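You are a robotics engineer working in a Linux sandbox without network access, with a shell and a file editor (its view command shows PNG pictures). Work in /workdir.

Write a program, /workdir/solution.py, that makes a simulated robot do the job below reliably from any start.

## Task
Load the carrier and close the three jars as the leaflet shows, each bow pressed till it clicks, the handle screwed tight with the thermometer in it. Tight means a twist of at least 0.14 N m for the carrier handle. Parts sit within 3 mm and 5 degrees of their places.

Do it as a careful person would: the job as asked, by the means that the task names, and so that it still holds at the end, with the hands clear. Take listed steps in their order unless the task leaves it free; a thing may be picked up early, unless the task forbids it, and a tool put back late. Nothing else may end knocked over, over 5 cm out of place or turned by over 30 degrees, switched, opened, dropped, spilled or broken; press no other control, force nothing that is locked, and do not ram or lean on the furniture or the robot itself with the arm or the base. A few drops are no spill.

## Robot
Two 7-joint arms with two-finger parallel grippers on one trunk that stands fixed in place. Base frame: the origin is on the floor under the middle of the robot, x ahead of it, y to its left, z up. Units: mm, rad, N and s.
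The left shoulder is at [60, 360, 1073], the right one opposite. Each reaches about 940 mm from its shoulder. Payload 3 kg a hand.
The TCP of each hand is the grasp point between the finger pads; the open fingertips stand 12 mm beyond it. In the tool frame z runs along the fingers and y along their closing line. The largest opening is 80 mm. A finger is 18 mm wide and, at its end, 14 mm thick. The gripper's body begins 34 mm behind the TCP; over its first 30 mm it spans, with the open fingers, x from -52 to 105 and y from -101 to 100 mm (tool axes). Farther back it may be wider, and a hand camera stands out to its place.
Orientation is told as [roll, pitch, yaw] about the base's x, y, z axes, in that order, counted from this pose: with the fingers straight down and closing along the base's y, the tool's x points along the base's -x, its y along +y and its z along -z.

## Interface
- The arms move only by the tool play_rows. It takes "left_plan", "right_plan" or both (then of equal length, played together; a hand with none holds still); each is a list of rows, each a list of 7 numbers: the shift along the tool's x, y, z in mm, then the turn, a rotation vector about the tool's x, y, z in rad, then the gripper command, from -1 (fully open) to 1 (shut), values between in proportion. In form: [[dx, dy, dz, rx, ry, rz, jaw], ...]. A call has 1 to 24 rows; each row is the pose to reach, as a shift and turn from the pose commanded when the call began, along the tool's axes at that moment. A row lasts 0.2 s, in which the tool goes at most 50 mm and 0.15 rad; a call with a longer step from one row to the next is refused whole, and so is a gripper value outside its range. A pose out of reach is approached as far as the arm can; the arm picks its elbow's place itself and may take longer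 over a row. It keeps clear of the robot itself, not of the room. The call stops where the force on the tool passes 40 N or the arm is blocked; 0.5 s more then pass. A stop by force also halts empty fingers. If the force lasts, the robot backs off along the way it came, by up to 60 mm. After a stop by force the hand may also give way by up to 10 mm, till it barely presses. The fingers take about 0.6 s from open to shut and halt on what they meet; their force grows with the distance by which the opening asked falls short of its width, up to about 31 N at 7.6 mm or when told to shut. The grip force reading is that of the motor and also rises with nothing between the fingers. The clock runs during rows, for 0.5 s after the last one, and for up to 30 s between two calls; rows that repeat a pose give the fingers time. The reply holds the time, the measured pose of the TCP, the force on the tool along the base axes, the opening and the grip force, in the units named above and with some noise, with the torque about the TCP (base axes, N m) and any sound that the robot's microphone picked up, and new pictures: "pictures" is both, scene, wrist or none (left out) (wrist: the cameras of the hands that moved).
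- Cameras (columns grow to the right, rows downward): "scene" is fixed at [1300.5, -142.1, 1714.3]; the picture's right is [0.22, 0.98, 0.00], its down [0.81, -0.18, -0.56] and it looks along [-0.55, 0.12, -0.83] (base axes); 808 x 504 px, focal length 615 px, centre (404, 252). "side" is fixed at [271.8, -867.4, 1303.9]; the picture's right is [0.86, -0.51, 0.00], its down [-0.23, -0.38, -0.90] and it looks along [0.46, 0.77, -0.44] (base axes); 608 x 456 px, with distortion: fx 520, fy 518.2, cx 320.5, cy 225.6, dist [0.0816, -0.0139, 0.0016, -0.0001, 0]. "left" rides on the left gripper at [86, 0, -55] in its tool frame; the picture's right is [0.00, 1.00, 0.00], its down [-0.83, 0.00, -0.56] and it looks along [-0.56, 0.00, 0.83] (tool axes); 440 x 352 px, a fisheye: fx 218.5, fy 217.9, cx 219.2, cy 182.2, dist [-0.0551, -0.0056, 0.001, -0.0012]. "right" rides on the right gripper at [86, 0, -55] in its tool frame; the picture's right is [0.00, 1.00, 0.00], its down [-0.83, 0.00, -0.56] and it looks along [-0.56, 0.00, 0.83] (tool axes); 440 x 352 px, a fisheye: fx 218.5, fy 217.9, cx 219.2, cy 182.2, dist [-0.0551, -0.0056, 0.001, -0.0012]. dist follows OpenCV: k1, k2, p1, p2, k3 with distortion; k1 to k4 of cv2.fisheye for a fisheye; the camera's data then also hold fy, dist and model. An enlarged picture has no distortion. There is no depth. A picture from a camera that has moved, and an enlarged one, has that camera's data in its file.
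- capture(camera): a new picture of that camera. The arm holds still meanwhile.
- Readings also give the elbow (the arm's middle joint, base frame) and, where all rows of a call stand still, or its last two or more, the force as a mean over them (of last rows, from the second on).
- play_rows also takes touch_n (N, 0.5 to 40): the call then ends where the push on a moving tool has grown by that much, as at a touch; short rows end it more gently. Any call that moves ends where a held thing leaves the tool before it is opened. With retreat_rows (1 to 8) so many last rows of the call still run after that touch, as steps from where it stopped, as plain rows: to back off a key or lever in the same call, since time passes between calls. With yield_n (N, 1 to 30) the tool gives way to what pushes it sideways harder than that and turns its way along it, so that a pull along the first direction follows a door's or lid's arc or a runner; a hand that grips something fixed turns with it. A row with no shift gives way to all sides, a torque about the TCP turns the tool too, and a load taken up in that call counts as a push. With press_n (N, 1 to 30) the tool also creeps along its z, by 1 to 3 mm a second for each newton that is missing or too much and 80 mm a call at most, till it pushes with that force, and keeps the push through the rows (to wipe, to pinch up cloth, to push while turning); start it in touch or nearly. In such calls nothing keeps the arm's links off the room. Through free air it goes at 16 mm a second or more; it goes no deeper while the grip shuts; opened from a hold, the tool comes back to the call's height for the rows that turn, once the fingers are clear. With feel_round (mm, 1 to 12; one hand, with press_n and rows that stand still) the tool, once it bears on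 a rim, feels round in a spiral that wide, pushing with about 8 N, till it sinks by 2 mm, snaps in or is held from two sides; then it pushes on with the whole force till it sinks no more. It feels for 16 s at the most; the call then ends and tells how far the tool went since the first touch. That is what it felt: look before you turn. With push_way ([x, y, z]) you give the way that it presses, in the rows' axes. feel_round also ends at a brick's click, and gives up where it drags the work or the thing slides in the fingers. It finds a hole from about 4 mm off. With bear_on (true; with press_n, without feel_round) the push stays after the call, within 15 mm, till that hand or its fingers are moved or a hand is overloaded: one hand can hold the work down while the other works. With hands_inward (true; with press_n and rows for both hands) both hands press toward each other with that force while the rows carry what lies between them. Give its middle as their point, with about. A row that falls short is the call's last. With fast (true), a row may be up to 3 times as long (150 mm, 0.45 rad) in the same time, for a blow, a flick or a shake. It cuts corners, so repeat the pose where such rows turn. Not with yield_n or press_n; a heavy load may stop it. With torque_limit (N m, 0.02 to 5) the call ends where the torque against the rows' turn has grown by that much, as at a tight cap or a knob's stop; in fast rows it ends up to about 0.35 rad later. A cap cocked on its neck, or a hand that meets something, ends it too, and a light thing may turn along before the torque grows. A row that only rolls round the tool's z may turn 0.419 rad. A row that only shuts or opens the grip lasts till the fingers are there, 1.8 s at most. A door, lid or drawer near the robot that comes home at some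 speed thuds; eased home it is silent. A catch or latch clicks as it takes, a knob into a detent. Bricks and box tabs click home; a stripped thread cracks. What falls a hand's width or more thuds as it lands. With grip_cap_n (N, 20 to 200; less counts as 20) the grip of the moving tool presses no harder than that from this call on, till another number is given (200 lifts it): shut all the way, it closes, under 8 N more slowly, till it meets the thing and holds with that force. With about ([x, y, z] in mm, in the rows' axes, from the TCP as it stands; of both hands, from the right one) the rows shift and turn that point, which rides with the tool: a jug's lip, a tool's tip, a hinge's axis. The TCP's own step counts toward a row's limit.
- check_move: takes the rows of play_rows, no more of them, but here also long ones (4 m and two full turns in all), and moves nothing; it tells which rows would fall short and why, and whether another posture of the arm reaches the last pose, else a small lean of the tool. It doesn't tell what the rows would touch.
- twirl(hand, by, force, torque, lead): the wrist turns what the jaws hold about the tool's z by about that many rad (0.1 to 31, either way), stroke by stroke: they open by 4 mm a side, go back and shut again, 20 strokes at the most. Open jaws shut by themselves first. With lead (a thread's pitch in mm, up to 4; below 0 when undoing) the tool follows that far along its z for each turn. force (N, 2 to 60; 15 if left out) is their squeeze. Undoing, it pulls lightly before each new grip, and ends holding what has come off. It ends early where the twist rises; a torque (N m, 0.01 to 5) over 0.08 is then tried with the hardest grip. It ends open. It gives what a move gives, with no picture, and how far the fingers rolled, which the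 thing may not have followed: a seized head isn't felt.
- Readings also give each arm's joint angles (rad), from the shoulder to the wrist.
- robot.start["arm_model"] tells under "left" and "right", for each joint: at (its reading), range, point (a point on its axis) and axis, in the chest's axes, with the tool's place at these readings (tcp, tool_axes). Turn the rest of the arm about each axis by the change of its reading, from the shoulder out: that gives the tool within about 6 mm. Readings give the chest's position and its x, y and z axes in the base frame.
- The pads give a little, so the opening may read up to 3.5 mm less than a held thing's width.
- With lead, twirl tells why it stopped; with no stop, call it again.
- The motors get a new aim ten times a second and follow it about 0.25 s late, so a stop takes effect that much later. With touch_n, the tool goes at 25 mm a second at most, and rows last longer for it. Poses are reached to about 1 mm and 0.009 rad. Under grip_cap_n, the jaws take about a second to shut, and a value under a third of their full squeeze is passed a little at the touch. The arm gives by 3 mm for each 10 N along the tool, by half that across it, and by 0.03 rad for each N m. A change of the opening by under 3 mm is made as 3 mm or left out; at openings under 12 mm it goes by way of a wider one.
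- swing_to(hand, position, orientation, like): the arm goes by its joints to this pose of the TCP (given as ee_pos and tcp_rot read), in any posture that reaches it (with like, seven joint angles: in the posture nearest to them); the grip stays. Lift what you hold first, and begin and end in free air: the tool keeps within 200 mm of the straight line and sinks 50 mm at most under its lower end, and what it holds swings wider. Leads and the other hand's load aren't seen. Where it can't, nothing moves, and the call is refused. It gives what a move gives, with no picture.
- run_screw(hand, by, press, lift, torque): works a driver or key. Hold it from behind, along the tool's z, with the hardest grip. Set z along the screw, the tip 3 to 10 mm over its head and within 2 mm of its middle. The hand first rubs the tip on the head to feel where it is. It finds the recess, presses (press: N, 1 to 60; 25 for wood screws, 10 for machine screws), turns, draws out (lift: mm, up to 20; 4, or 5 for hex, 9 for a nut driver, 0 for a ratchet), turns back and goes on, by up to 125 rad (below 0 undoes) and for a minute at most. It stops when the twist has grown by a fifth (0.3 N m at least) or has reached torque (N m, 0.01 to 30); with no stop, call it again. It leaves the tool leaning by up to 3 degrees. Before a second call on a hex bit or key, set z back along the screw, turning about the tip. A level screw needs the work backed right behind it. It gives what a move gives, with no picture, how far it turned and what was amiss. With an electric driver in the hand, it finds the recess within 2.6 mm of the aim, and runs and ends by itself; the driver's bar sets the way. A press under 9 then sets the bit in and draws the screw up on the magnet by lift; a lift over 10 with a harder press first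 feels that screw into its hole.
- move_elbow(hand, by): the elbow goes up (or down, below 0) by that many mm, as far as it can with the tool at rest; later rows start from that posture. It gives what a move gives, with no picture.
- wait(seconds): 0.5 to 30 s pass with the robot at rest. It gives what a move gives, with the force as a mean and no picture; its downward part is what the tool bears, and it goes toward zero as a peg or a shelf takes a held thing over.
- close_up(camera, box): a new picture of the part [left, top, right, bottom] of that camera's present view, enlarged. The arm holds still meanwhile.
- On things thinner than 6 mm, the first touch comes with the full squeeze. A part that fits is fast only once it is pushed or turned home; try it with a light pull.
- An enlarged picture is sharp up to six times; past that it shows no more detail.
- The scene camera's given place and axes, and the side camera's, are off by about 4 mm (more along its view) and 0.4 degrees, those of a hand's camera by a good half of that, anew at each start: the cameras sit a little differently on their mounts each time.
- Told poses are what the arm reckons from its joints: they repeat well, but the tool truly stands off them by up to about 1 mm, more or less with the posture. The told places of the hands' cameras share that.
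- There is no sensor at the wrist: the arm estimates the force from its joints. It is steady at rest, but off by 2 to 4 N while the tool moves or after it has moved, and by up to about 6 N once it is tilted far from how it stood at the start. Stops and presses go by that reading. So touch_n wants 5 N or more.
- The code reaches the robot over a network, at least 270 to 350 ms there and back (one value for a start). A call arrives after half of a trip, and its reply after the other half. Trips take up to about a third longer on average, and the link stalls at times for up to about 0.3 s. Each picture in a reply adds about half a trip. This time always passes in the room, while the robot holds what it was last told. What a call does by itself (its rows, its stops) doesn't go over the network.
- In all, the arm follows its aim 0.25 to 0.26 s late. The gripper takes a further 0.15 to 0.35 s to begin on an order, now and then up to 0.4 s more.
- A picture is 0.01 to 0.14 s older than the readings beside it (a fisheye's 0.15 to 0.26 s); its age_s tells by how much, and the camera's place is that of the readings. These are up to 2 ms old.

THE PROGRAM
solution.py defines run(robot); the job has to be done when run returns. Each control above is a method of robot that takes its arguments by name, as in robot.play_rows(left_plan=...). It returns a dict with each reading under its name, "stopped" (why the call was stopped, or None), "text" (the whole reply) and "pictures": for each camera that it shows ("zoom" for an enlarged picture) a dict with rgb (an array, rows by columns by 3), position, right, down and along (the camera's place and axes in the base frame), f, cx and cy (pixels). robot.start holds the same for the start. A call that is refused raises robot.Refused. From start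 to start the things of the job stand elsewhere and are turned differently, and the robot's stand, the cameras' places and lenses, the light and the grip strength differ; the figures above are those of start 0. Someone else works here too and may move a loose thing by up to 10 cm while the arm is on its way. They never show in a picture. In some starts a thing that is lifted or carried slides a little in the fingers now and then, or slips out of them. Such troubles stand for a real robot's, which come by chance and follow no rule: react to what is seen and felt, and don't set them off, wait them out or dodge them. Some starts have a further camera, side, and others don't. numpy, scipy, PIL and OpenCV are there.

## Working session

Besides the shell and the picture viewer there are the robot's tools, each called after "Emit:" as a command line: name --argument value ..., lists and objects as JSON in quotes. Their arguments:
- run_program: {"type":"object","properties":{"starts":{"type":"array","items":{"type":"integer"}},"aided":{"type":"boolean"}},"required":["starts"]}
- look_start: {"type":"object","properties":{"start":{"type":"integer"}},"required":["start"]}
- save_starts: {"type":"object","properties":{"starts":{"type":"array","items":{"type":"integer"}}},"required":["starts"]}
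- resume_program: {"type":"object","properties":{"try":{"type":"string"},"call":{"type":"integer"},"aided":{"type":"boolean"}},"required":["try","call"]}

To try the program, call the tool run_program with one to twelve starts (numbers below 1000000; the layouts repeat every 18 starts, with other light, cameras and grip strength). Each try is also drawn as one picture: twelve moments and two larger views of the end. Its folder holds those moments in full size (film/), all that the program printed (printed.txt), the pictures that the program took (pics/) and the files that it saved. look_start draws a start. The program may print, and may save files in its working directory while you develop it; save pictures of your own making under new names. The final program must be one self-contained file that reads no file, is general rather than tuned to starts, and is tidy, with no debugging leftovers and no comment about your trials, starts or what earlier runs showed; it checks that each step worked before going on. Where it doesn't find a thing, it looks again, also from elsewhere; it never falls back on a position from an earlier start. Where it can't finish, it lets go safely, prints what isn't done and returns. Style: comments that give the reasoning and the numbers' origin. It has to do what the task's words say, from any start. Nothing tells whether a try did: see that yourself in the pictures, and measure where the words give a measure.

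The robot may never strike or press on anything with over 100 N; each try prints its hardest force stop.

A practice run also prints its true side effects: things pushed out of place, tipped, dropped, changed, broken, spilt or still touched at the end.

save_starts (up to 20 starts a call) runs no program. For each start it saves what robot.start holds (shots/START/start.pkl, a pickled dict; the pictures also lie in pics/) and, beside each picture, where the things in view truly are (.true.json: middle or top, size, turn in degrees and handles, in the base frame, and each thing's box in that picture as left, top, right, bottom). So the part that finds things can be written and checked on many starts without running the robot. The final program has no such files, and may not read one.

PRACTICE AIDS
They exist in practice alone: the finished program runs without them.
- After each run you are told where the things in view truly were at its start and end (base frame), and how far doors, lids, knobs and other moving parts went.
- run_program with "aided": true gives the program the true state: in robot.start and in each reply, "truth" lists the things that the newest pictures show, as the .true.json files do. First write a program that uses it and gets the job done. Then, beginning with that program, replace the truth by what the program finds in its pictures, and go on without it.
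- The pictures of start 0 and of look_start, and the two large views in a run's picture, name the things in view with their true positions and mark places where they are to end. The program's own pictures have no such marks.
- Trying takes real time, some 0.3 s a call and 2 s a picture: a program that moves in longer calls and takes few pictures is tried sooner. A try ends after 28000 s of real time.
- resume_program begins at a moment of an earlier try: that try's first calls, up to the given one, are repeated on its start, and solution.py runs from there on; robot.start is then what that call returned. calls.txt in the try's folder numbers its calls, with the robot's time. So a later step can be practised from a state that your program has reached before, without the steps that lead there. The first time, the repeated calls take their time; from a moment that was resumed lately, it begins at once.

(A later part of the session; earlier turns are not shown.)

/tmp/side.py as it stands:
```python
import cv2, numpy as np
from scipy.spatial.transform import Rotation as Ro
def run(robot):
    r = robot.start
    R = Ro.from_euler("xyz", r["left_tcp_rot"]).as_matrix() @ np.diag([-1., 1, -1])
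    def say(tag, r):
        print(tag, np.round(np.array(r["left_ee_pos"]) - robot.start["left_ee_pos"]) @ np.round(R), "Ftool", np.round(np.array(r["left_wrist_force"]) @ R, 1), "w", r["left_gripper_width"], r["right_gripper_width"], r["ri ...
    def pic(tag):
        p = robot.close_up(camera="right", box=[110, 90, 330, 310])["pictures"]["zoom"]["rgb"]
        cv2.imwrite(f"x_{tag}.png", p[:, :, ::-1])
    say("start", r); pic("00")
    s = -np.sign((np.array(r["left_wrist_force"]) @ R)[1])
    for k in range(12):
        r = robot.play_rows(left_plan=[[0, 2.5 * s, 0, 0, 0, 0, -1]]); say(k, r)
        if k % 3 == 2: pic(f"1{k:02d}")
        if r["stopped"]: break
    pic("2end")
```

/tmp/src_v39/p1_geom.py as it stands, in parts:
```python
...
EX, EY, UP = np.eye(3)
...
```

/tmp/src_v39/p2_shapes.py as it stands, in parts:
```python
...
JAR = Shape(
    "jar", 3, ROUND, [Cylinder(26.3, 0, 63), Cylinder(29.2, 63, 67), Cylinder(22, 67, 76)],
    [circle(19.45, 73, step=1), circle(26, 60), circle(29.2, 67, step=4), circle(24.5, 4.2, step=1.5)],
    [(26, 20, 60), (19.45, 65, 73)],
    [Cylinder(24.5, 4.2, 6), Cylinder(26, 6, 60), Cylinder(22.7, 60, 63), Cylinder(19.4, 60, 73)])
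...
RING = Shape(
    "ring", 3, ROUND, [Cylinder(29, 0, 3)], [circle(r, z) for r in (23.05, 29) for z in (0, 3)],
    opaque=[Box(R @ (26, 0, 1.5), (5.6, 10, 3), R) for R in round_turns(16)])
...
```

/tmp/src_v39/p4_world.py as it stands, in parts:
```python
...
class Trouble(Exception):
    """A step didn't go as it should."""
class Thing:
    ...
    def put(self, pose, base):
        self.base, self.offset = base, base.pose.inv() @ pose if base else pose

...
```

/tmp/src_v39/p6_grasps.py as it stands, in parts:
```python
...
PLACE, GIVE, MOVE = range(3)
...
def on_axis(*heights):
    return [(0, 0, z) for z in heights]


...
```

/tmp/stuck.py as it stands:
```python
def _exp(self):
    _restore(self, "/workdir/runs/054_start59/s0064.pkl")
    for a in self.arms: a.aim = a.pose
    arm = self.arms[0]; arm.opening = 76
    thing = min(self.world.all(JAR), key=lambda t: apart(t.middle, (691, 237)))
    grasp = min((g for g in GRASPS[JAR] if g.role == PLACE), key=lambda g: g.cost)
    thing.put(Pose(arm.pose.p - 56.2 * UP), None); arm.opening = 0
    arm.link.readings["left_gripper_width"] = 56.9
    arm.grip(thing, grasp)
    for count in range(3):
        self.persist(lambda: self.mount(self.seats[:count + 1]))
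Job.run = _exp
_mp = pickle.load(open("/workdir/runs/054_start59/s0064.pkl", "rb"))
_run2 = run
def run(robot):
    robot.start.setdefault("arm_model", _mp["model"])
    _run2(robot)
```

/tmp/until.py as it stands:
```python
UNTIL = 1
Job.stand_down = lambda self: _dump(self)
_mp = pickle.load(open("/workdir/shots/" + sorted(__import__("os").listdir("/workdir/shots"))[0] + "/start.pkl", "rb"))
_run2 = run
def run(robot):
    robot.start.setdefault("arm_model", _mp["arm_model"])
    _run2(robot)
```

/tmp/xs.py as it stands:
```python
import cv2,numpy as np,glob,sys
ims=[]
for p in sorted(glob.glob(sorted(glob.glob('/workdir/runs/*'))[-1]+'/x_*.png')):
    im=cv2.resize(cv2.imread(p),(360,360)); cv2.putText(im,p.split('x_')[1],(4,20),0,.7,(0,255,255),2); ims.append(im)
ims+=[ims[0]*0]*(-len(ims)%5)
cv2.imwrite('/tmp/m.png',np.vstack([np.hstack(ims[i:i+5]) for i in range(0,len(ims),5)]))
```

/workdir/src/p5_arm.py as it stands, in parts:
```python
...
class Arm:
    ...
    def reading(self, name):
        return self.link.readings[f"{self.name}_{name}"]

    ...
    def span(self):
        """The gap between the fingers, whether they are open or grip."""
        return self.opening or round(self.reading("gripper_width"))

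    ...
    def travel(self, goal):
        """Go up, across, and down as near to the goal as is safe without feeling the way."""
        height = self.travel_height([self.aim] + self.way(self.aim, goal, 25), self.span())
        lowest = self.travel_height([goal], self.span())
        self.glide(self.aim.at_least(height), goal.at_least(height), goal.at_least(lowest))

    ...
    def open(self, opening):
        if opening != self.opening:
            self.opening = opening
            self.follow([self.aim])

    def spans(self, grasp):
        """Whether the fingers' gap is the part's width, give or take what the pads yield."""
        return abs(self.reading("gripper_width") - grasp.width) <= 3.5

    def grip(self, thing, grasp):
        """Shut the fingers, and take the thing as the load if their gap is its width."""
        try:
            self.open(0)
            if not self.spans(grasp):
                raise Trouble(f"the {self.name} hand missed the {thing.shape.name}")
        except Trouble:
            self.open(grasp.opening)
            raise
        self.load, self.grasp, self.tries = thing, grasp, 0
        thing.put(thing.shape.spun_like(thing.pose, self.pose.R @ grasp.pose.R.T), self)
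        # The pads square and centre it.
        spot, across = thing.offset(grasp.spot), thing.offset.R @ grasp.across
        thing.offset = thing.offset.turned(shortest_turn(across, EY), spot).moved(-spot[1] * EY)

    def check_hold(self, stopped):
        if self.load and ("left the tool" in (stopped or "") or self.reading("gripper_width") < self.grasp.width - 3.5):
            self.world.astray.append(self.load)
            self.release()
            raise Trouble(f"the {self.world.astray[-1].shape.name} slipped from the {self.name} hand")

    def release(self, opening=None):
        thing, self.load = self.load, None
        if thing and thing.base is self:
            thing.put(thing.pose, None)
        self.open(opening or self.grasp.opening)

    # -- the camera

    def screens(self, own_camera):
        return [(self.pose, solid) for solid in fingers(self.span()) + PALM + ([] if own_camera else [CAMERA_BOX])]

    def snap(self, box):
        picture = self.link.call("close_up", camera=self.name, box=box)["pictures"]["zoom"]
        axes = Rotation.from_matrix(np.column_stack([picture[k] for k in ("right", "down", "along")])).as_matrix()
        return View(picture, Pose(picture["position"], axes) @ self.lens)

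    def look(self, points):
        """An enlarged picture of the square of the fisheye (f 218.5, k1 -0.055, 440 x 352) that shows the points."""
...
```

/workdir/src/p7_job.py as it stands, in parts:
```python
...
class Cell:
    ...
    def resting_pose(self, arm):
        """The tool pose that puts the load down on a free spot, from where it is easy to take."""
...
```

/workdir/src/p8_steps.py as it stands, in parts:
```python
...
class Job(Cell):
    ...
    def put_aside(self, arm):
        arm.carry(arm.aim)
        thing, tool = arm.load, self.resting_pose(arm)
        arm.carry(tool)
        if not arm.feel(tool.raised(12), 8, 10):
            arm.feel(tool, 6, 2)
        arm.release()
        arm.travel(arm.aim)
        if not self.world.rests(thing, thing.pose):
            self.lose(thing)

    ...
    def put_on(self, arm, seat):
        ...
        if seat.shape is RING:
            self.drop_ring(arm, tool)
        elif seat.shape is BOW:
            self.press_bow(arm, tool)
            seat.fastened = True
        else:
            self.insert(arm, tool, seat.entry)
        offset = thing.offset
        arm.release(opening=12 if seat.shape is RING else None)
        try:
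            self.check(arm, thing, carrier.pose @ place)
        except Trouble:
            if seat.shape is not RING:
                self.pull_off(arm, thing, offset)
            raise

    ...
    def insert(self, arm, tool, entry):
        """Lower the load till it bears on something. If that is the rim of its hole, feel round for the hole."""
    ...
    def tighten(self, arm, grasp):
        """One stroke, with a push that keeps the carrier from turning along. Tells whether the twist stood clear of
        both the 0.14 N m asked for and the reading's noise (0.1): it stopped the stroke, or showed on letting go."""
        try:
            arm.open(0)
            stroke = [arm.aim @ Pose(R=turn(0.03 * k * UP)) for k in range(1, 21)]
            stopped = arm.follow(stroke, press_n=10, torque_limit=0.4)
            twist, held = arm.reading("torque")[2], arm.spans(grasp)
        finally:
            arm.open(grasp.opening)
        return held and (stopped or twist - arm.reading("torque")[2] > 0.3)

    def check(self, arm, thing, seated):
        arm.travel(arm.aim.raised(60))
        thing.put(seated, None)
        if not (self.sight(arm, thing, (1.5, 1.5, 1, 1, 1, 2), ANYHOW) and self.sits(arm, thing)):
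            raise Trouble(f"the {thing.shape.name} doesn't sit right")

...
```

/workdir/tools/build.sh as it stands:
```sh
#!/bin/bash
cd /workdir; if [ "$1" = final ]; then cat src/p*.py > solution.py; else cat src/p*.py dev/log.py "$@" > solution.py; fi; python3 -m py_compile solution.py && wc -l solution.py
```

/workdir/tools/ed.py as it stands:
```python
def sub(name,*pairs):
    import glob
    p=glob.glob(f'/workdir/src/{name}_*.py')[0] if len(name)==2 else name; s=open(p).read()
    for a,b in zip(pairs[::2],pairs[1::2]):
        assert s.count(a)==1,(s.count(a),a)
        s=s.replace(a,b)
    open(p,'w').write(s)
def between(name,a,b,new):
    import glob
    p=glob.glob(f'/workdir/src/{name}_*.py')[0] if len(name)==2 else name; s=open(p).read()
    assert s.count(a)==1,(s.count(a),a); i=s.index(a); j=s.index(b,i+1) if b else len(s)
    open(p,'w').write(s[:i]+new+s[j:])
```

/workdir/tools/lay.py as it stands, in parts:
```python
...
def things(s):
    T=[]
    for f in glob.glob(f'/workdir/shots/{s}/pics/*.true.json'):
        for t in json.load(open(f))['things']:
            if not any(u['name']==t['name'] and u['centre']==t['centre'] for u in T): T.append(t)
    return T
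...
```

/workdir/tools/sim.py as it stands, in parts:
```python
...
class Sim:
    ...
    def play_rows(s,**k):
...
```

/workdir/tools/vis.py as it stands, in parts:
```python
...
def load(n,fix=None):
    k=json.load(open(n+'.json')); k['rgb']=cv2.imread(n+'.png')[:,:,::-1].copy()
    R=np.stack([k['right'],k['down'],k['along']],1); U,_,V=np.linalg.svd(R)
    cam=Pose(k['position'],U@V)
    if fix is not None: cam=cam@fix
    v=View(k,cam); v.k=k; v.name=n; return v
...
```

Emit:
resume_program --try "055_start59" --call 100

```text
start 59: the program ran to its end; ended at 275 s after 14 calls; force stops 1, the hardest at 42 N; side effects: sk jar is still touched; picture: runs/056_start59/film.png
truly, at the start (base frame, mm): jar carrier middle [763.0, 49.0, 751.0], turned -13.0 degrees; small jar of apricots middle [691.0, 237.0, 778.0], turned -102.0 degrees; rubber ring middle [665.0, -150.0, 758.0], turned -88.0 degrees; glass lid middle [683.0, 340.0, 746.0], turned -102.0 degrees; small jar of apricots middle [576.0, 164.0, 778.0], turned 169.0 degrees; rubber ring middle [755.0, -147.0, 758.0], turned -88.0 degrees; glass lid middle [606.0, 490.0, 746.0], turned 135.0 degrees; small jar of apricots middle [789.0, 262.0, 778.0], turned -7.0 degrees; rubber ring middle [845.0, -143.0, 758.0], turned -88.0 degrees; glass lid middle [884.0, 293.0, 746.0], turned 49.0 degrees; dial thermometer middle [771.0, -407.0, 761.0], turned -163.0 degrees; spring bow middle [592.0, 386.0, 746.0], turned -9.0 degrees; spring bow middle [739.0, 471.0, 746.0], turned 90.0 degrees; spring bow middle [822.0, 400.0, 746.0], turned -91.0 degrees; carrier handle middle [600.0, -372.0, 754.0], turned 50.0 degrees; draining board middle [757.0, -202.0, 765.0], turned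 -88.0 degrees
truly, at the end (base frame, mm): jar carrier middle [695.0, 23.0, 751.0], turned -7.0 degrees; small jar of apricots middle [698.0, 218.0, 880.0], turned -128.0 degrees; glass lid middle [683.0, 340.0, 746.0], turned -102.0 degrees; small jar of apricots middle [644.0, 1.0, 783.0], turned 125.0 degrees; glass lid middle [606.0, 490.0, 746.0], turned 135.0 degrees; small jar of apricots middle [789.0, 262.0, 778.0], turned -7.0 degrees; rubber ring middle [845.0, -143.0, 758.0], turned -88.0 degrees; glass lid middle [884.0, 293.0, 746.0], turned 49.0 degrees; dial thermometer middle [771.0, -407.0, 761.0], turned -163.0 degrees; spring bow middle [592.0, 386.0, 746.0], turned -9.0 degrees; spring bow middle [739.0, 471.0, 746.0], turned 90.0 degrees; spring bow middle [822.0, 400.0, 746.0], turned -91.0 degrees; carrier handle middle [600.0, -372.0, 754.0], turned 50.0 degrees; leaflet middle [1069.0, 68.0, 873.0], turned -99.0 degrees; draining board middle [757.0, -202.0, 765.0], turned -88.0 degrees
start [0. 0. 0.] Ftool [ -3.7 -11.6  -1.3] w 78.1 55.1 [686.8, 211.8, 872.8] 
0 [1. 1. 1.] Ftool [ -4.1 -15.   -0.2] w 77.8 55.1 [687.3, 211.4, 872.6] 
1 [-1.  3.  1.] Ftool [ -4.5 -19.   -0.2] w 77.2 55.1 [689.0, 210.5, 873.1] 
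2 [-2.  5.  2.] Ftool [ -5.9 -22.   -1.4] w 76.9 55.1 [690.2, 210.2, 872.4] 
3 [-2.  6.  2.] Ftool [ -5.4 -25.    0.4] w 76.5 55.1 [691.3, 209.5, 872.7] 
4 [-3.  8.  3.] Ftool [ -6.2 -27.2   0.1] w 76.0 55.1 [692.4, 208.9, 872.8] 
5 [-3.  9.  5.] Ftool [-10.  -32.5  -0.6] w 75.6 55.1 [694.0, 208.2, 872.4] 
6 [-3. 11.  5.] Ftool [ -8.7 -33.5  -2.5] w 75.2 55.1 [695.2, 207.2, 872.5] 
7 [-5. 13.  5.] Ftool [ -9.  -36.6  -2.3] w 74.9 55.3 [696.3, 206.7, 872.9] 
8 [-6. 12.  6.] Ftool [-2.6 -1.   0.2] w 79.6 55.1 [698.4, 205.3, 872.5] stopped in row 1 (left hand): the force on the tool passed i
```

```bash
cd /workdir && cp solution.py /tmp/side.py; cp /tmp/final_v39.py solution.py && python3 /tmp/xs.py; head -3 runs/055_start59/calls.txt; tail -18 runs/055_start59/calls.txt
```

```text
1 3.5 s play_rows
2 7.0 s play_rows
3 11.8 s play_rows
97 256.0 s play_rows
98 258.3 s play_rows
99 260.2 s play_rows
100 261.7 s play_rows
101 263.1 s play_rows
102 264.9 s play_rows
103 266.4 s play_rows
104 268.0 s play_rows
105 269.5 s play_rows
106 270.9 s play_rows
107 272.4 s play_rows
108 274.0 s play_rows
109 275.0 s play_rows
110 276.1 s play_rows
111 277.7 s play_rows
112 279.5 s play_rows
113 281.3 s play_rows
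114 283.0 s play_rows
```

```bash
cd /workdir && cat > solution.py <<'EOF'
import cv2, numpy as np
from scipy.spatial.transform import Rotation as Ro
def run(robot):
    r = robot.start
    R = Ro.from_euler("xyz", r["left_tcp_rot"]).as_matrix() @ np.diag([-1., 1, -1])
    def say(tag, r):
        print(tag, "F", np.round(np.array(r["left_wrist_force"]) @ R).astype(int), "T", np.round(np.array(r["left_torque"]) @ R, 1), "w", r["left_gripper_width"], r["right_gripper_width"], (r.get("stopped") or "")[:20])
    def pic(tag):
        p = robot.close_up(camera="right", box=[110, 90, 330, 310])["pictures"]["zoom"]["rgb"]
        cv2.imwrite(f"x_{tag}.png", p[:, :, ::-1])
    say("start", r); pic("00")
    for n, (name, v) in enumerate((("rx+", [0, 0, 0, .1, 0, 0]), ("rx-", [0, 0, 0, -.1, 0, 0]), ("ry+", [0, 0, 0, 0, .1, 0]), ("ry-", [0, 0, 0, 0, -.1, 0]), ("rz+", [0, 0, 0, 0, 0, .1]), ("x+", [4, 0, 0, 0, 0, 0]))):
        done = 0
        for k in range(4):
            r = robot.play_rows(left_plan=[v + [-1]], about=[0, 39, -7]); done += 1
            if r["stopped"] or np.linalg.norm(r["left_wrist_force"]) > 28: break
        say(f"{name} {done}", r); pic(f"{n}{name}")
        r = robot.play_rows(left_plan=[[-x * i for x in v] + [-1] for i in range(1, done + 1)], about=[0, 39, -7]); say("   back", r)
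        if r["left_gripper_width"] > 79.5 and abs((np.array(r["left_wrist_force"]) @ R)[1]) < 4:
            r = robot.play_rows(left_plan=[[0, 6, 0, 0, 0, 0, -1]]); say("   pull", r)
            if abs((np.array(r["left_wrist_force"]) @ R)[1]) < 4: print("FREE"); break
    pic("9end")
EOF
```

```text
(no output)
```

Emit:
resume_program --try "055_start59" --call 100

```text
start 59: the program ran to its end; ended at 305 s after 38 calls; force stops 0; side effects: sk jar is still touched; picture: runs/057_start59/film.png
truly, at the start (base frame, mm): jar carrier middle [763.0, 49.0, 751.0], turned -13.0 degrees; small jar of apricots middle [691.0, 237.0, 778.0], turned -102.0 degrees; rubber ring middle [665.0, -150.0, 758.0], turned -88.0 degrees; glass lid middle [683.0, 340.0, 746.0], turned -102.0 degrees; small jar of apricots middle [576.0, 164.0, 778.0], turned 169.0 degrees; rubber ring middle [755.0, -147.0, 758.0], turned -88.0 degrees; glass lid middle [606.0, 490.0, 746.0], turned 135.0 degrees; small jar of apricots middle [789.0, 262.0, 778.0], turned -7.0 degrees; rubber ring middle [845.0, -143.0, 758.0], turned -88.0 degrees; glass lid middle [884.0, 293.0, 746.0], turned 49.0 degrees; dial thermometer middle [771.0, -407.0, 761.0], turned -163.0 degrees; spring bow middle [592.0, 386.0, 746.0], turned -9.0 degrees; spring bow middle [739.0, 471.0, 746.0], turned 90.0 degrees; spring bow middle [822.0, 400.0, 746.0], turned -91.0 degrees; carrier handle middle [600.0, -372.0, 754.0], turned 50.0 degrees; draining board middle [757.0, -202.0, 765.0], turned -88.0 degrees
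truly, at the end (base frame, mm): jar carrier middle [695.0, 23.0, 751.0], turned -7.0 degrees; small jar of apricots middle [688.0, 226.0, 878.0], turned -127.0 degrees; glass lid middle [683.0, 340.0, 746.0], turned -102.0 degrees; small jar of apricots middle [644.0, 1.0, 783.0], turned 125.0 degrees; rubber ring middle [755.0, -147.0, 758.0], turned -88.0 degrees; glass lid middle [606.0, 490.0, 746.0], turned 135.0 degrees; small jar of apricots middle [789.0, 262.0, 778.0], turned -7.0 degrees; rubber ring middle [845.0, -143.0, 758.0], turned -88.0 degrees; glass lid middle [884.0, 293.0, 746.0], turned 49.0 degrees; dial thermometer middle [771.0, -407.0, 761.0], turned -163.0 degrees; spring bow middle [592.0, 386.0, 746.0], turned -9.0 degrees; spring bow middle [739.0, 471.0, 746.0], turned 90.0 degrees; spring bow middle [822.0, 400.0, 746.0], turned -91.0 degrees; carrier handle middle [600.0, -372.0, 754.0], turned 50.0 degrees; leaflet middle [1069.0, 68.0, 873.0], turned -99.0 degrees; draining board middle [757.0, -202.0, 765.0], turned -88.0 degrees
start F [ -4 -12  -1] T [0.2 0.2 0.2] w 78.1 55.1 
rx+ 4 F [-2  1  6] T [-1.7  0.1  0.1] w 79.9 61.2 
   back F [ -4 -12  -4] T [ 0.4 -0.1 -0.1] w 77.9 55.4 
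rx- 4 F [ -8 -25  -8] T [ 1.6 -0.5  0.3] w 77.0 58.9 
   back F [ -4 -14  -3] T [-0.   0.  -0.1] w 77.9 55.1 
ry+ 4 F [-17 -16   1] T [ 0.1 -0.6 -0.5] w 77.6 55.4 
   back F [ -2 -13  -2] T [-0.   0.2  0.3] w 78.1 55.3 
ry- 4 F [13 -6  2] T [ 0.4  0.8 -0.5] w 79.0 55.1 
   back F [-3 -8 -3] T [ 0.5 -0.2 -1. ] w 78.5 54.7 
rz+ 4 F [ -3 -12  -1] T [ 0.2 -0.1 -0.2] w 78.1 53.8 
   back F [  4 -11  -3] T [0.2 0.1 0.6] w 78.1 55.3 
x+ 4 F [-15 -16  -2] T [ 0.1 -0.   0.3] w 77.6 55.1 
   back F [  4 -12   0] T [0.3 0.  0.6] w 78.1 55.1
```

```bash
cd /workdir && cp solution.py /tmp/peel.py; cp /tmp/final_v39.py solution.py && python3 /tmp/xs.py
```

```text
(no output)
```

View /tmp/m.png

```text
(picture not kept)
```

```bash
cd /workdir && md5sum solution.py && cp /tmp/src_v39/*.py src/ && python3 - <<'EOF'
import sys; sys.path.insert(0, 'tools')
from ed import sub
sub('p8',
'''        thing, tool = arm.load, self.resting_pose(arm)
''','''        thing, offset, tool = arm.load, arm.load.offset, self.resting_pose(arm)
''',
'''        arm.release()
        arm.travel(arm.aim)
        if not self.world.rests''','''        arm.release()
        arm.travel(arm.aim)
        arm.check_empty(thing, offset)
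        if not self.world.rests''',
'''        arm.release(opening=12 if seat.shape is RING else None)
        self.check(arm, thing, carrier.pose @ place)
''','''        offset = thing.offset
        arm.release(opening=12 if seat.shape is RING else None)
        try:
            self.check(arm, thing, carrier.pose @ place)
        except Trouble:
            arm.check_empty(thing, offset)
            raise
''',
'''arm.reading("torque")[2], abs(arm.reading("gripper_width") - grasp.width) < 3.5''','''arm.reading("torque")[2], arm.spans(grasp)''')
sub('p5',
'''    def grip(self, thing, grasp):
''','''    def spans(self, grasp):
        """Whether the fingers' gap is the part's width, within the 3.5 mm that the pads give."""
        return abs(self.reading("gripper_width") - grasp.width) <= 3.5

    def grip(self, thing, grasp):
''',
'''            if abs(self.reading("gripper_width") - grasp.width) > 3.5:
''','''            if not self.spans(grasp):
''',
'''        self.open(opening or self.grasp.opening)
''','''        self.open(opening or self.grasp.opening)

    def check_empty(self, thing, offset):
        """A part that was let go may cling to an open finger and rise with it; shutting the fingers tells.
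        Then it counts as the load again, so that it isn't run into other things."""
        opening = self.opening
        self.open(0)
        if self.spans(self.grasp) and self.span() > 2:      # empty fingers shut to 0
            thing.put(self.pose @ offset, None)
            self.grip(thing, self.grasp)
            raise Trouble(f"the {thing.shape.name} clings to the {self.name} hand")
        self.open(opening)
''')
EOF
tools/build.sh /tmp/stuck.py; grep -h "w=0\.\|w=-0\." runs/04[0-3]*/log.txt | sed 's/.* w=/w=/' | awk '{print $1}' | sort | uniq -c
```

```text
8f329883887339c9bc0a4d9477b729e4  solution.py
2024 solution.py
      3 w=0.0
```

Emit:
resume_program --try "044_start59" --call 75

```text
start 59: the program ran to its end; ended at 376 s after 91 calls; force stops 0; side effects: sk jar is still touched; picture: runs/058_start59/film.png
truly, at the start (base frame, mm): jar carrier middle [763.0, 49.0, 751.0], turned -13.0 degrees; small jar of apricots middle [691.0, 237.0, 778.0], turned -102.0 degrees; rubber ring middle [665.0, -150.0, 758.0], turned -88.0 degrees; glass lid middle [683.0, 340.0, 746.0], turned -102.0 degrees; small jar of apricots middle [576.0, 164.0, 778.0], turned 169.0 degrees; rubber ring middle [755.0, -147.0, 758.0], turned -88.0 degrees; glass lid middle [606.0, 490.0, 746.0], turned 135.0 degrees; small jar of apricots middle [789.0, 262.0, 778.0], turned -7.0 degrees; rubber ring middle [845.0, -143.0, 758.0], turned -88.0 degrees; glass lid middle [884.0, 293.0, 746.0], turned 49.0 degrees; dial thermometer middle [771.0, -407.0, 761.0], turned -163.0 degrees; spring bow middle [592.0, 386.0, 746.0], turned -9.0 degrees; spring bow middle [739.0, 471.0, 746.0], turned 90.0 degrees; spring bow middle [822.0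, 400.0, 746.0], turned -91.0 degrees; carrier handle middle [600.0, -372.0, 754.0], turned 50.0 degrees; draining board middle [757.0, -202.0, 765.0], turned -88.0 degrees
truly, at the end (base frame, mm): jar carrier middle [723.0, 26.0, 751.0], turned -1.0 degrees; small jar of apricots middle [622.0, 539.0, 982.0], turned -117.0 degrees; rubber ring middle [665.0, -150.0, 758.0], turned -88.0 degrees; glass lid middle [683.0, 340.0, 746.0], turned -102.0 degrees; small jar of apricots middle [674.0, -1.0, 783.0], turned 131.0 degrees; rubber ring middle [755.0, -147.0, 758.0], turned -88.0 degrees; glass lid middle [606.0, 490.0, 746.0], turned 135.0 degrees; small jar of apricots middle [789.0, 262.0, 778.0], turned -7.0 degrees; rubber ring middle [845.0, -143.0, 758.0], turned -88.0 degrees; glass lid middle [884.0, 293.0, 746.0], turned 49.0 degrees; dial thermometer middle [771.0, -407.0, 761.0], turned -163.0 degrees; spring bow middle [592.0, 386.0, 746.0], turned -9.0 degrees; spring bow middle [739.0, 471.0, 746.0], turned 90.0 degrees; spring bow middle [822.0, 400.0, 746.0], turned -91.0 degrees; carrier handle middle [600.0, -372.0, 754.0], turned 50.0 degrees; draining board middle [757.0, -202.0, 765.0], turned -88.0 degrees
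again: the jar clings to the left hand
again: the jar clings to the left hand
again: the jar clings to the left hand
again: the jar clings to the left hand
again: the jar clings to the left hand
again: the jar clings to the left hand
again: the jar clings to the left hand
again: the jar clings to the left hand
stopped: a step fails again and again
while letting go: the jar clings to the left hand
not done: jar, jar, ring, ring, ring, lid, lid, lid, bow, bow, bow, handle, thermometer
```

```bash
cd /workdir && cp /tmp/final_v39.py solution.py && d=$(ls -d runs/* | tail -1) && echo $d && cut -c1-170 $d/log.txt | tail -24
```

```text
runs/058_start59
recover 
    c76 t=347 l 1  p=[599.9, 200.2, 844.7] r=[-0.0, 0.0, -70.0] F=[1.7, -0.4, -2.4] Tz=-0.07 w=57.1 J=[0.4, 0.2, -0.8]  
put_aside left
    c77 t=348 l 1  p=[600.1, 200.2, 844.8] r=[-0.0, 0.0, -70.0] F=[1.7, -0.4, -2.3] Tz=-0.07 w=57.1 J=[0.4, 0.2, -0.8]  
    c78 t=350 l 3  p=[600.1, 200.2, 844.8] r=[-0.0, 0.0, -70.0] F=[1.7, -0.4, -2.3] Tz=-0.08 w=57.1 J=[0.4, 0.2, -0.8]  
    c79 t=352 l 4 {'touch_n': 8} p=[600.1, 200.7, 809.3] r=[0.0, 0.0, -70.0] F=[1.9, -2.0, -0.2] Tz=0.19 w=57.1 J=[0.5, 0.2, -0.8]  
    c80 t=354 l 6 {'touch_n': 6} p=[599.9, 200.8, 797.2] r=[-0.0, 0.0, -70.0] F=[-0.2, 0.4, -3.4] Tz=0.18 w=57.1 J=[0.5, 0.2, -0.8]  
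    c81 t=356 l 1  p=[599.9, 200.7, 797.2] r=[-0.0, 0.0, -70.0] F=[0.8, -0.5, -1.3] Tz=0.19 w=76.0 J=[0.5, 0.2, -0.8]  
    c82 t=357 l 2  p=[599.5, 200.0, 840.6] r=[-0.0, 0.0, -70.0] F=[1.3, -0.7, -3.2] Tz=-0.04 w=76.0 J=[0.4, 0.2, -0.8]  
    c83 t=359 l 1  p=[599.6, 200.2, 840.7] r=[0.0, 0.0, -70.0] F=[0.4, 1.6, 0.0] Tz=-0.05 w=57.1 J=[0.4, 0.2, -0.8]  
TROUBLE in put_aside after c83: the jar clings to the left hand
stand_down 
recover 
    c84 t=360 l 1  p=[599.5, 200.1, 845.5] r=[0.0, 0.0, -70.0] F=[1.6, -2.2, -3.3] Tz=-0.04 w=57.1 J=[0.4, 0.2, -0.8]  
put_aside left
    c85 t=362 l 4  p=[599.6, 200.2, 845.4] r=[0.0, 0.0, -70.0] F=[1.6, -2.2, -3.3] Tz=-0.05 w=57.1 J=[0.4, 0.2, -0.8]  
    c86 t=365 l 4 {'touch_n': 8} p=[600.0, 200.6, 808.1] r=[0.0, 0.0, -70.0] F=[0.8, -0.4, -1.1] Tz=0.25 w=57.1 J=[0.5, 0.2, -0.8]  
    c87 t=367 l 6 {'touch_n': 6} p=[599.8, 200.7, 797.3] r=[0.0, 0.0, -70.0] F=[1.3, -1.3, 0.8] Tz=0.15 w=57.1 J=[0.5, 0.2, -0.8]  
    c88 t=368 l 1  p=[599.5, 200.4, 797.1] r=[-0.0, 0.0, -70.0] F=[1.1, -1.1, 0.6] Tz=0.12 w=76.0 J=[0.5, 0.2, -0.8]  
    c89 t=370 l 2  p=[599.8, 200.5, 840.1] r=[0.0, 0.0, -70.0] F=[0.5, -0.4, -1.9] Tz=-0.08 w=76.0 J=[0.4, 0.2, -0.8]  
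    c90 t=372 l 1  p=[600.1, 200.8, 840.4] r=[-0.0, 0.0, -70.0] F=[1.8, -0.1, 0.7] Tz=0.02 w=57.1 J=[0.4, 0.2, -0.8]  
TROUBLE in put_aside after c90: the jar clings to the left hand
    c91 t=376 l 17  p=[620.6, 539.5, 1000.8] r=[0.0, 0.0, -90.0] F=[1.4, -0.8, -1.3] Tz=0.01 w=57.1 J=[0.2, 0.1, -1.9]  
END [91, 15]
```

```bash
cd /workdir && python3 - <<'EOF'
import sys; sys.path.insert(0, 'tools')
from ed import sub
sub('p6',
'''    JAR: [(PLACE, on_axis(50), EY, -UP, 57, 76, 7, 4, 50),                             # the flange
''','''    # The flange is the widest part; it has to lie well on the pads, which end 7 mm behind the TCP.
    JAR: [(PLACE, on_axis(65), EY, -UP, 57, 76, -2, 4, 50),                            # the flange
''')
EOF
sed -i 's/UNTIL = 1/UNTIL = 3/' /tmp/until.py; tools/build.sh /tmp/until.py; sed -n 1,200p tools/sim.py | head -70; nproc
echo OLD; for d in runs/042_start4[2-9]; do awk '/^pick jar/{p=1} /^put_on/{p=0} p&&/ jar loose/{l=$0} /GOT jar/{print l}' $d/log.txt | sed 's/.* m=//' | cut -c1-4; done | sort | tr '\n' ' '
```

```text
2015 solution.py
# planner-only simulator: python tools/sim.py FIRST LAST [moves] [drops] ; env V=1 verbose, C=1 collision check
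import os; os.environ['OMP_NUM_THREADS']=os.environ['OPENBLAS_NUM_THREADS']='1'
exec(open('/workdir/tools/wide.py').read().split('if __name__')[0])
import io, contextlib, traceback
V=os.environ.get('V'); CHECK=os.environ.get('C')
START=pickle.load(open('/workdir/shots/0/start.pkl','rb'))
BASE={}
for d in sorted(glob.glob('/workdir/runs/0[23]*_start*')):
    ds=sorted(glob.glob(d+'/s0*.pkl'))
    if ds and int(ds[0][-8:-4])<45: BASE[int(d.split('start')[1])%18]=ds[0]
def gap(a,b): return cKDTree(a.skin[:,:2]).query(b.skin[:,:2])[0].min() if apart(a.middle,b.middle)<a.shape.radius+b.shape.radius+60 else 99
class Sim:
    class Refused(Exception): pass
    def __init__(s,seed,moves,drops):
        s.rng=r=np.random.default_rng(seed); s.start=dict(START); s.notes=[]; s.calls=0
        d=pickle.load(open(BASE[sorted(BASE)[seed%len(BASE)]],'rb')); s.W=W=World(); W.top=d['top']
        T=[Thing(SH[n],Pose(*o)) for n,_,o in d['things']]; W.things=[t for t in T if t.shape not in (JAR,LID,BOW)]
        s.car=c=W.all(CARRIER)[0]; c.put(c.pose.turned(r.uniform(0,7)*UP,c.pose.p),None)
        for t in T:
            if t.shape in (JAR,LID,BOW):
                for k in range(9999):
                    p=np.array([r.uniform(570,950),c.middle[1]+r.uniform(-110,500),0])
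                    if min(np.hypot(p[0]-60,p[1]-360),np.hypot(p[0]-60,p[1]+360))>r.uniform(840,895): continue
                    t.put(t.pose.turned(r.uniform(0,7)*UP,t.middle).moved((p-t.middle)*(1,1,0)),None)
                    if all(gap(t,o)>28 for o in W.things) and apart(t.middle,c.middle)>PLATE: break
                W.things.append(t)
            elif t.shape in (HANDLE,THERMOMETER) and r.random()<.6:
                at=t.middle
                while s.land(t,at,120,usual=True,clear=25) or np.hypot(t.middle[0]-60,t.middle[1]+360)>885: pass
        s.moves=set(r.integers(0,18,moves)); s.drops=set(r.integers(0,18,drops)); s.picks=0; s.fall=None
        s.pose={}; s.width={'left':80,'right':80}; s.held={}
    def land(s,t,at,spread,usual=False,clear=1,lo=0):
        r=s.rng; W=s.W; board=W.all(BOARD)[0]
        for k in range(999):
            ly=LYING[t.shape][0 if usual or r.random()<.6 else r.integers(len(LYING[t.shape]))]
            R=turn(r.uniform(0,7)*UP)@ly.rests[-1 if r.random()<.5 or t.shape is THERMOMETER else 0]
            p=at*(1,1,0)+level(r.uniform(0,7))*r.uniform(lo,spread+k/5)+900*UP
            t.put(Pose(p-R@t.shape.middle,R),None)
            t.put(t.pose.raised(-W.room(t.skin,np.zeros(len(t.skin)),[t])),None); low=t.skin[:,2].min()-TABLE
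            if W.inland(t.middle[None])[0]>25 and (low<1 or low<(18 if t.shape is RING else 9) and np.abs(board.pose.local(t.middle)[:2]/(110,140)).max()<1 or 4<low<6 and apart(t.middle,s.car.middle)<85) and (clear<2 or all(gap(t,o)>clear for o in W.things if o is not t and (o is not board or low<1))): return
    def true(s,t,pose=None):
        p=(pose or t.pose)(t.shape.middle); return min(s.W.all(t.shape),key=lambda o:np.linalg.norm(o.middle-p))
    def reply(s,**k):
        s.calls+=1; R=dict(stopped=None,text='snap'); R.update(k)
        for h,P in s.pose.items():
            R[h+'_ee_pos']=P.p; R[h+'_tcp_rot']=Rotation.from_matrix(P.R@DOWN).as_euler('xyz'); R[h+'_gripper_width']=s.width[h]; R[h+'_joint angles']=[0]*7
        return R
    def play_rows(s,**k):
        h='left' if 'left_plan' in k else 'right'; arm=s.J.arms[h=='right']; P0=arm.aim; last=P0
        for i,row in enumerate(k[h+'_plan']):
            P=P0@Pose(row[:3],turn(np.array(row[3:6])))
            if np.linalg.norm(P.p-last.p)>50 or angle_between(P.R,last.R)>.15: s.note('long row')
            if arm.stretch(P)>722: s.note('stretch %.0f'%arm.stretch(P))
            if abs(arm.twist(P))>165*DEG or abs(arm.twist(P)-arm.twist(last))>1: s.note('twist')
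            last=s.pose[h]=P; t=s.held.get(h)
            if t: t[0].put(P@t[1],None)
            if CHECK and 'touch_n' not in k:
                a=s.W.room(*arm.hull(P,round(s.width[h]),0),[x[0] for x in s.held.values()]+[s.true(arm.load) if arm.load else s.last])
                if a<-1: s.note('hand hits %.0f at %s'%(a,np.round(P.p)))
            if t and s.fall is not None and len(s.held)==1 and t[0].shape is not CARRIER:
                s.fall-=1
                if s.fall<0 and t[0].skin[:,2].min()>TABLE+25:
                    s.fall=None; del s.held[h]; s.width[h]=0; s.land(t[0],t[0].middle,30 if t[0].shape in (LID,RING) else 100)
                    s.note('drop %s %s z%s'%(t[0].shape.name,np.round(t[0].middle),np.round(t[0].pose.R[2,2],1)),1); return s.reply(stopped='left the tool')
        o=(1-row[6])*40
        if o>0:
            s.width[h]=o; t=s.held.pop(h,None)
            if t and not any(x[0] is t[0] for x in s.held.values()):
                t=t[0]; C=s.J.world.all(CARRIER)[0].pose
                if t.shape is not CARRIER and apart(t.middle,s.car.middle)<70:
2
OLD
0.56 0.62 0.64 0.66 0.66 0.67 0.67 0.68 0.69 0.69 0.69 0.70 0.71 0.71 0.71 0.71 0.72 0.72 0.73 0.73 0.73 0.74 0.74 0.74 0.75 0.75 0.75 0.76 0.77 0.77 0.78 0.80 
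```

Emit:
resume_program --try "044_start59" --call 1

```text
start 59: the program ran to its end; ended at 257 s after 107 calls; force stops 0; side effects: none; picture: runs/059_start59/film.png
truly, at the start (base frame, mm): jar carrier middle [763.0, 49.0, 751.0], turned -13.0 degrees; small jar of apricots middle [691.0, 237.0, 778.0], turned -102.0 degrees; rubber ring middle [665.0, -150.0, 758.0], turned -88.0 degrees; glass lid middle [683.0, 340.0, 746.0], turned -102.0 degrees; small jar of apricots middle [576.0, 164.0, 778.0], turned 169.0 degrees; rubber ring middle [755.0, -147.0, 758.0], turned -88.0 degrees; glass lid middle [606.0, 490.0, 746.0], turned 135.0 degrees; small jar of apricots middle [789.0, 262.0, 778.0], turned -7.0 degrees; rubber ring middle [845.0, -143.0, 758.0], turned -88.0 degrees; glass lid middle [884.0, 293.0, 746.0], turned 49.0 degrees; dial thermometer middle [771.0, -407.0, 761.0], turned -163.0 degrees; spring bow middle [592.0, 386.0, 746.0], turned -9.0 degrees; spring bow middle [739.0, 471.0, 746.0], turned 90.0 degrees; spring bow middle [822.0, 400.0, 746.0], turned -91.0 degrees; carrier handle middle [600.0, -372.0, 754.0], turned 50.0 degrees; draining board middle [757.0, -202.0, 765.0], turned -88.0 degrees
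truly, at the end (base frame, mm): jar carrier middle [688.0, 21.0, 751.0], turned -10.0 degrees; small jar of apricots middle [732.0, -15.0, 783.0], turned -105.0 degrees; rubber ring middle [665.0, -150.0, 758.0], turned -88.0 degrees; glass lid middle [683.0, 340.0, 746.0], turned -102.0 degrees; small jar of apricots middle [636.0, 2.0, 783.0], turned 121.0 degrees; rubber ring middle [755.0, -147.0, 758.0], turned -88.0 degrees; glass lid middle [606.0, 490.0, 746.0], turned 135.0 degrees; small jar of apricots middle [699.0, 77.0, 783.0], turned -2.0 degrees; rubber ring middle [845.0, -143.0, 758.0], turned -88.0 degrees; glass lid middle [884.0, 293.0, 746.0], turned 49.0 degrees; dial thermometer middle [771.0, -407.0, 761.0], turned -163.0 degrees; spring bow middle [592.0, 386.0, 746.0], turned -9.0 degrees; spring bow middle [739.0, 471.0, 746.0], turned 90.0 degrees; spring bow middle [822.0, 400.0, 746.0], turned -91.0 degrees; carrier handle middle [600.0, -372.0, 754.0], turned 50.0 degrees; draining board middle [757.0, -202.0, 765.0], turned -88.0 degrees
not done: ring, ring, ring, lid, lid, lid, bow, bow, bow, handle, thermometer
```

Emit:
resume_program --try "044_start62" --call 1

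```text
start 62: the program ran to its end; ended at 256 s after 107 calls; force stops 0; side effects: none; picture: runs/060_start62/film.png
truly, at the start (base frame, mm): jar carrier middle [750.0, 57.0, 751.0], turned -87.0 degrees; small jar of apricots middle [590.0, 166.0, 778.0], turned -54.0 degrees; rubber ring middle [656.0, -147.0, 758.0], turned -91.0 degrees; glass lid middle [598.0, 302.0, 746.0], turned -3.0 degrees; small jar of apricots middle [694.0, 233.0, 778.0], turned 177.0 degrees; rubber ring middle [746.0, -149.0, 758.0], turned -91.0 degrees; glass lid middle [837.0, 469.0, 746.0], turned -106.0 degrees; small jar of apricots middle [851.0, 250.0, 778.0], turned 80.0 degrees; rubber ring middle [836.0, -150.0, 758.0], turned -91.0 degrees; glass lid middle [923.0, 353.0, 746.0], turned -66.0 degrees; dial thermometer middle [766.0, -412.0, 761.0], turned 74.0 degrees; spring bow middle [613.0, 403.0, 746.0], turned 77.0 degrees; spring bow middle [828.0, 386.0, 746.0], turned -13.0 degrees; spring bow middle [701.0, 518.0, 746.0], turned -179.0 degrees; carrier handle middle [869.0, -82.0, 757.0], turned -160.0 degrees; draining board middle [745.0, -204.0, 765.0], turned -91.0 degrees
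truly, at the end (base frame, mm): jar carrier middle [684.0, 16.0, 751.0], turned -91.0 degrees; small jar of apricots middle [656.0, -32.0, 783.0], turned -100.0 degrees; rubber ring middle [656.0, -147.0, 758.0], turned -91.0 degrees; glass lid middle [598.0, 302.0, 746.0], turned -3.0 degrees; small jar of apricots middle [741.0, 15.0, 783.0], turned 176.0 degrees; rubber ring middle [746.0, -149.0, 758.0], turned -91.0 degrees; glass lid middle [837.0, 469.0, 746.0], turned -106.0 degrees; small jar of apricots middle [657.0, 66.0, 783.0], turned 79.0 degrees; rubber ring middle [836.0, -150.0, 758.0], turned -91.0 degrees; glass lid middle [923.0, 353.0, 746.0], turned -66.0 degrees; dial thermometer middle [766.0, -412.0, 761.0], turned 74.0 degrees; spring bow middle [613.0, 403.0, 746.0], turned 77.0 degrees; spring bow middle [828.0, 386.0, 746.0], turned -13.0 degrees; spring bow middle [701.0, 518.0, 746.0], turned -179.0 degrees; carrier handle middle [869.0, -82.0, 757.0], turned -160.0 degrees; draining board middle [745.0, -204.0, 765.0], turned -91.0 degrees
not done: ring, ring, ring, lid, lid, lid, bow, bow, bow, handle, thermometer
```

Emit:
resume_program --try "044_start54" --call 1

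```text
start 54: the program ran to its end; ended at 272 s after 109 calls; force stops 0; side effects: none; picture: runs/061_start54/film.png
truly, at the start (base frame, mm): jar carrier middle [787.0, -53.0, 751.0], turned -88.0 degrees; small jar of apricots middle [745.0, 103.0, 778.0], turned 70.0 degrees; rubber ring middle [663.0, -250.0, 758.0], turned -91.0 degrees; glass lid middle [589.0, 86.0, 746.0], turned 49.0 degrees; small jar of apricots middle [593.0, 432.0, 778.0], turned 124.0 degrees; rubber ring middle [753.0, -251.0, 758.0], turned -91.0 degrees; glass lid middle [858.0, 108.0, 746.0], turned 125.0 degrees; small jar of apricots middle [812.0, 251.0, 778.0], turned 21.0 degrees; rubber ring middle [843.0, -253.0, 758.0], turned -91.0 degrees; glass lid middle [633.0, 305.0, 746.0], turned -27.0 degrees; dial thermometer middle [767.0, -327.0, 769.0], turned 1.0 degrees; spring bow middle [682.0, 213.0, 746.0], turned -99.0 degrees; spring bow middle [701.0, 436.0, 746.0], turned 176.0 degrees; spring bow middle [793.0, 384.0, 746.0], turned -134.0 degrees; carrier handle middle [875.0, -472.0, 754.0], turned -85.0 degrees; draining board middle [752.0, -306.0, 765.0], turned -91.0 degrees
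truly, at the end (base frame, mm): jar carrier middle [674.0, -42.0, 751.0], turned -94.0 degrees; small jar of apricots middle [730.0, -46.0, 783.0], turned 74.0 degrees; rubber ring middle [663.0, -250.0, 758.0], turned -91.0 degrees; glass lid middle [589.0, 86.0, 746.0], turned 49.0 degrees; small jar of apricots middle [642.0, -89.0, 783.0], turned 128.0 degrees; rubber ring middle [753.0, -251.0, 758.0], turned -91.0 degrees; glass lid middle [858.0, 108.0, 746.0], turned 125.0 degrees; small jar of apricots middle [650.0, 9.0, 783.0], turned 17.0 degrees; rubber ring middle [843.0, -253.0, 758.0], turned -91.0 degrees; glass lid middle [633.0, 305.0, 746.0], turned -27.0 degrees; dial thermometer middle [767.0, -327.0, 769.0], turned 1.0 degrees; spring bow middle [682.0, 213.0, 746.0], turned -99.0 degrees; spring bow middle [701.0, 436.0, 746.0], turned 176.0 degrees; spring bow middle [793.0, 384.0, 746.0], turned -134.0 degrees; carrier handle middle [875.0, -472.0, 754.0], turned -85.0 degrees; draining board middle [752.0, -306.0, 765.0], turned -91.0 degrees
not done: ring, ring, ring, lid, lid, lid, bow, bow, bow, handle, thermometer
```

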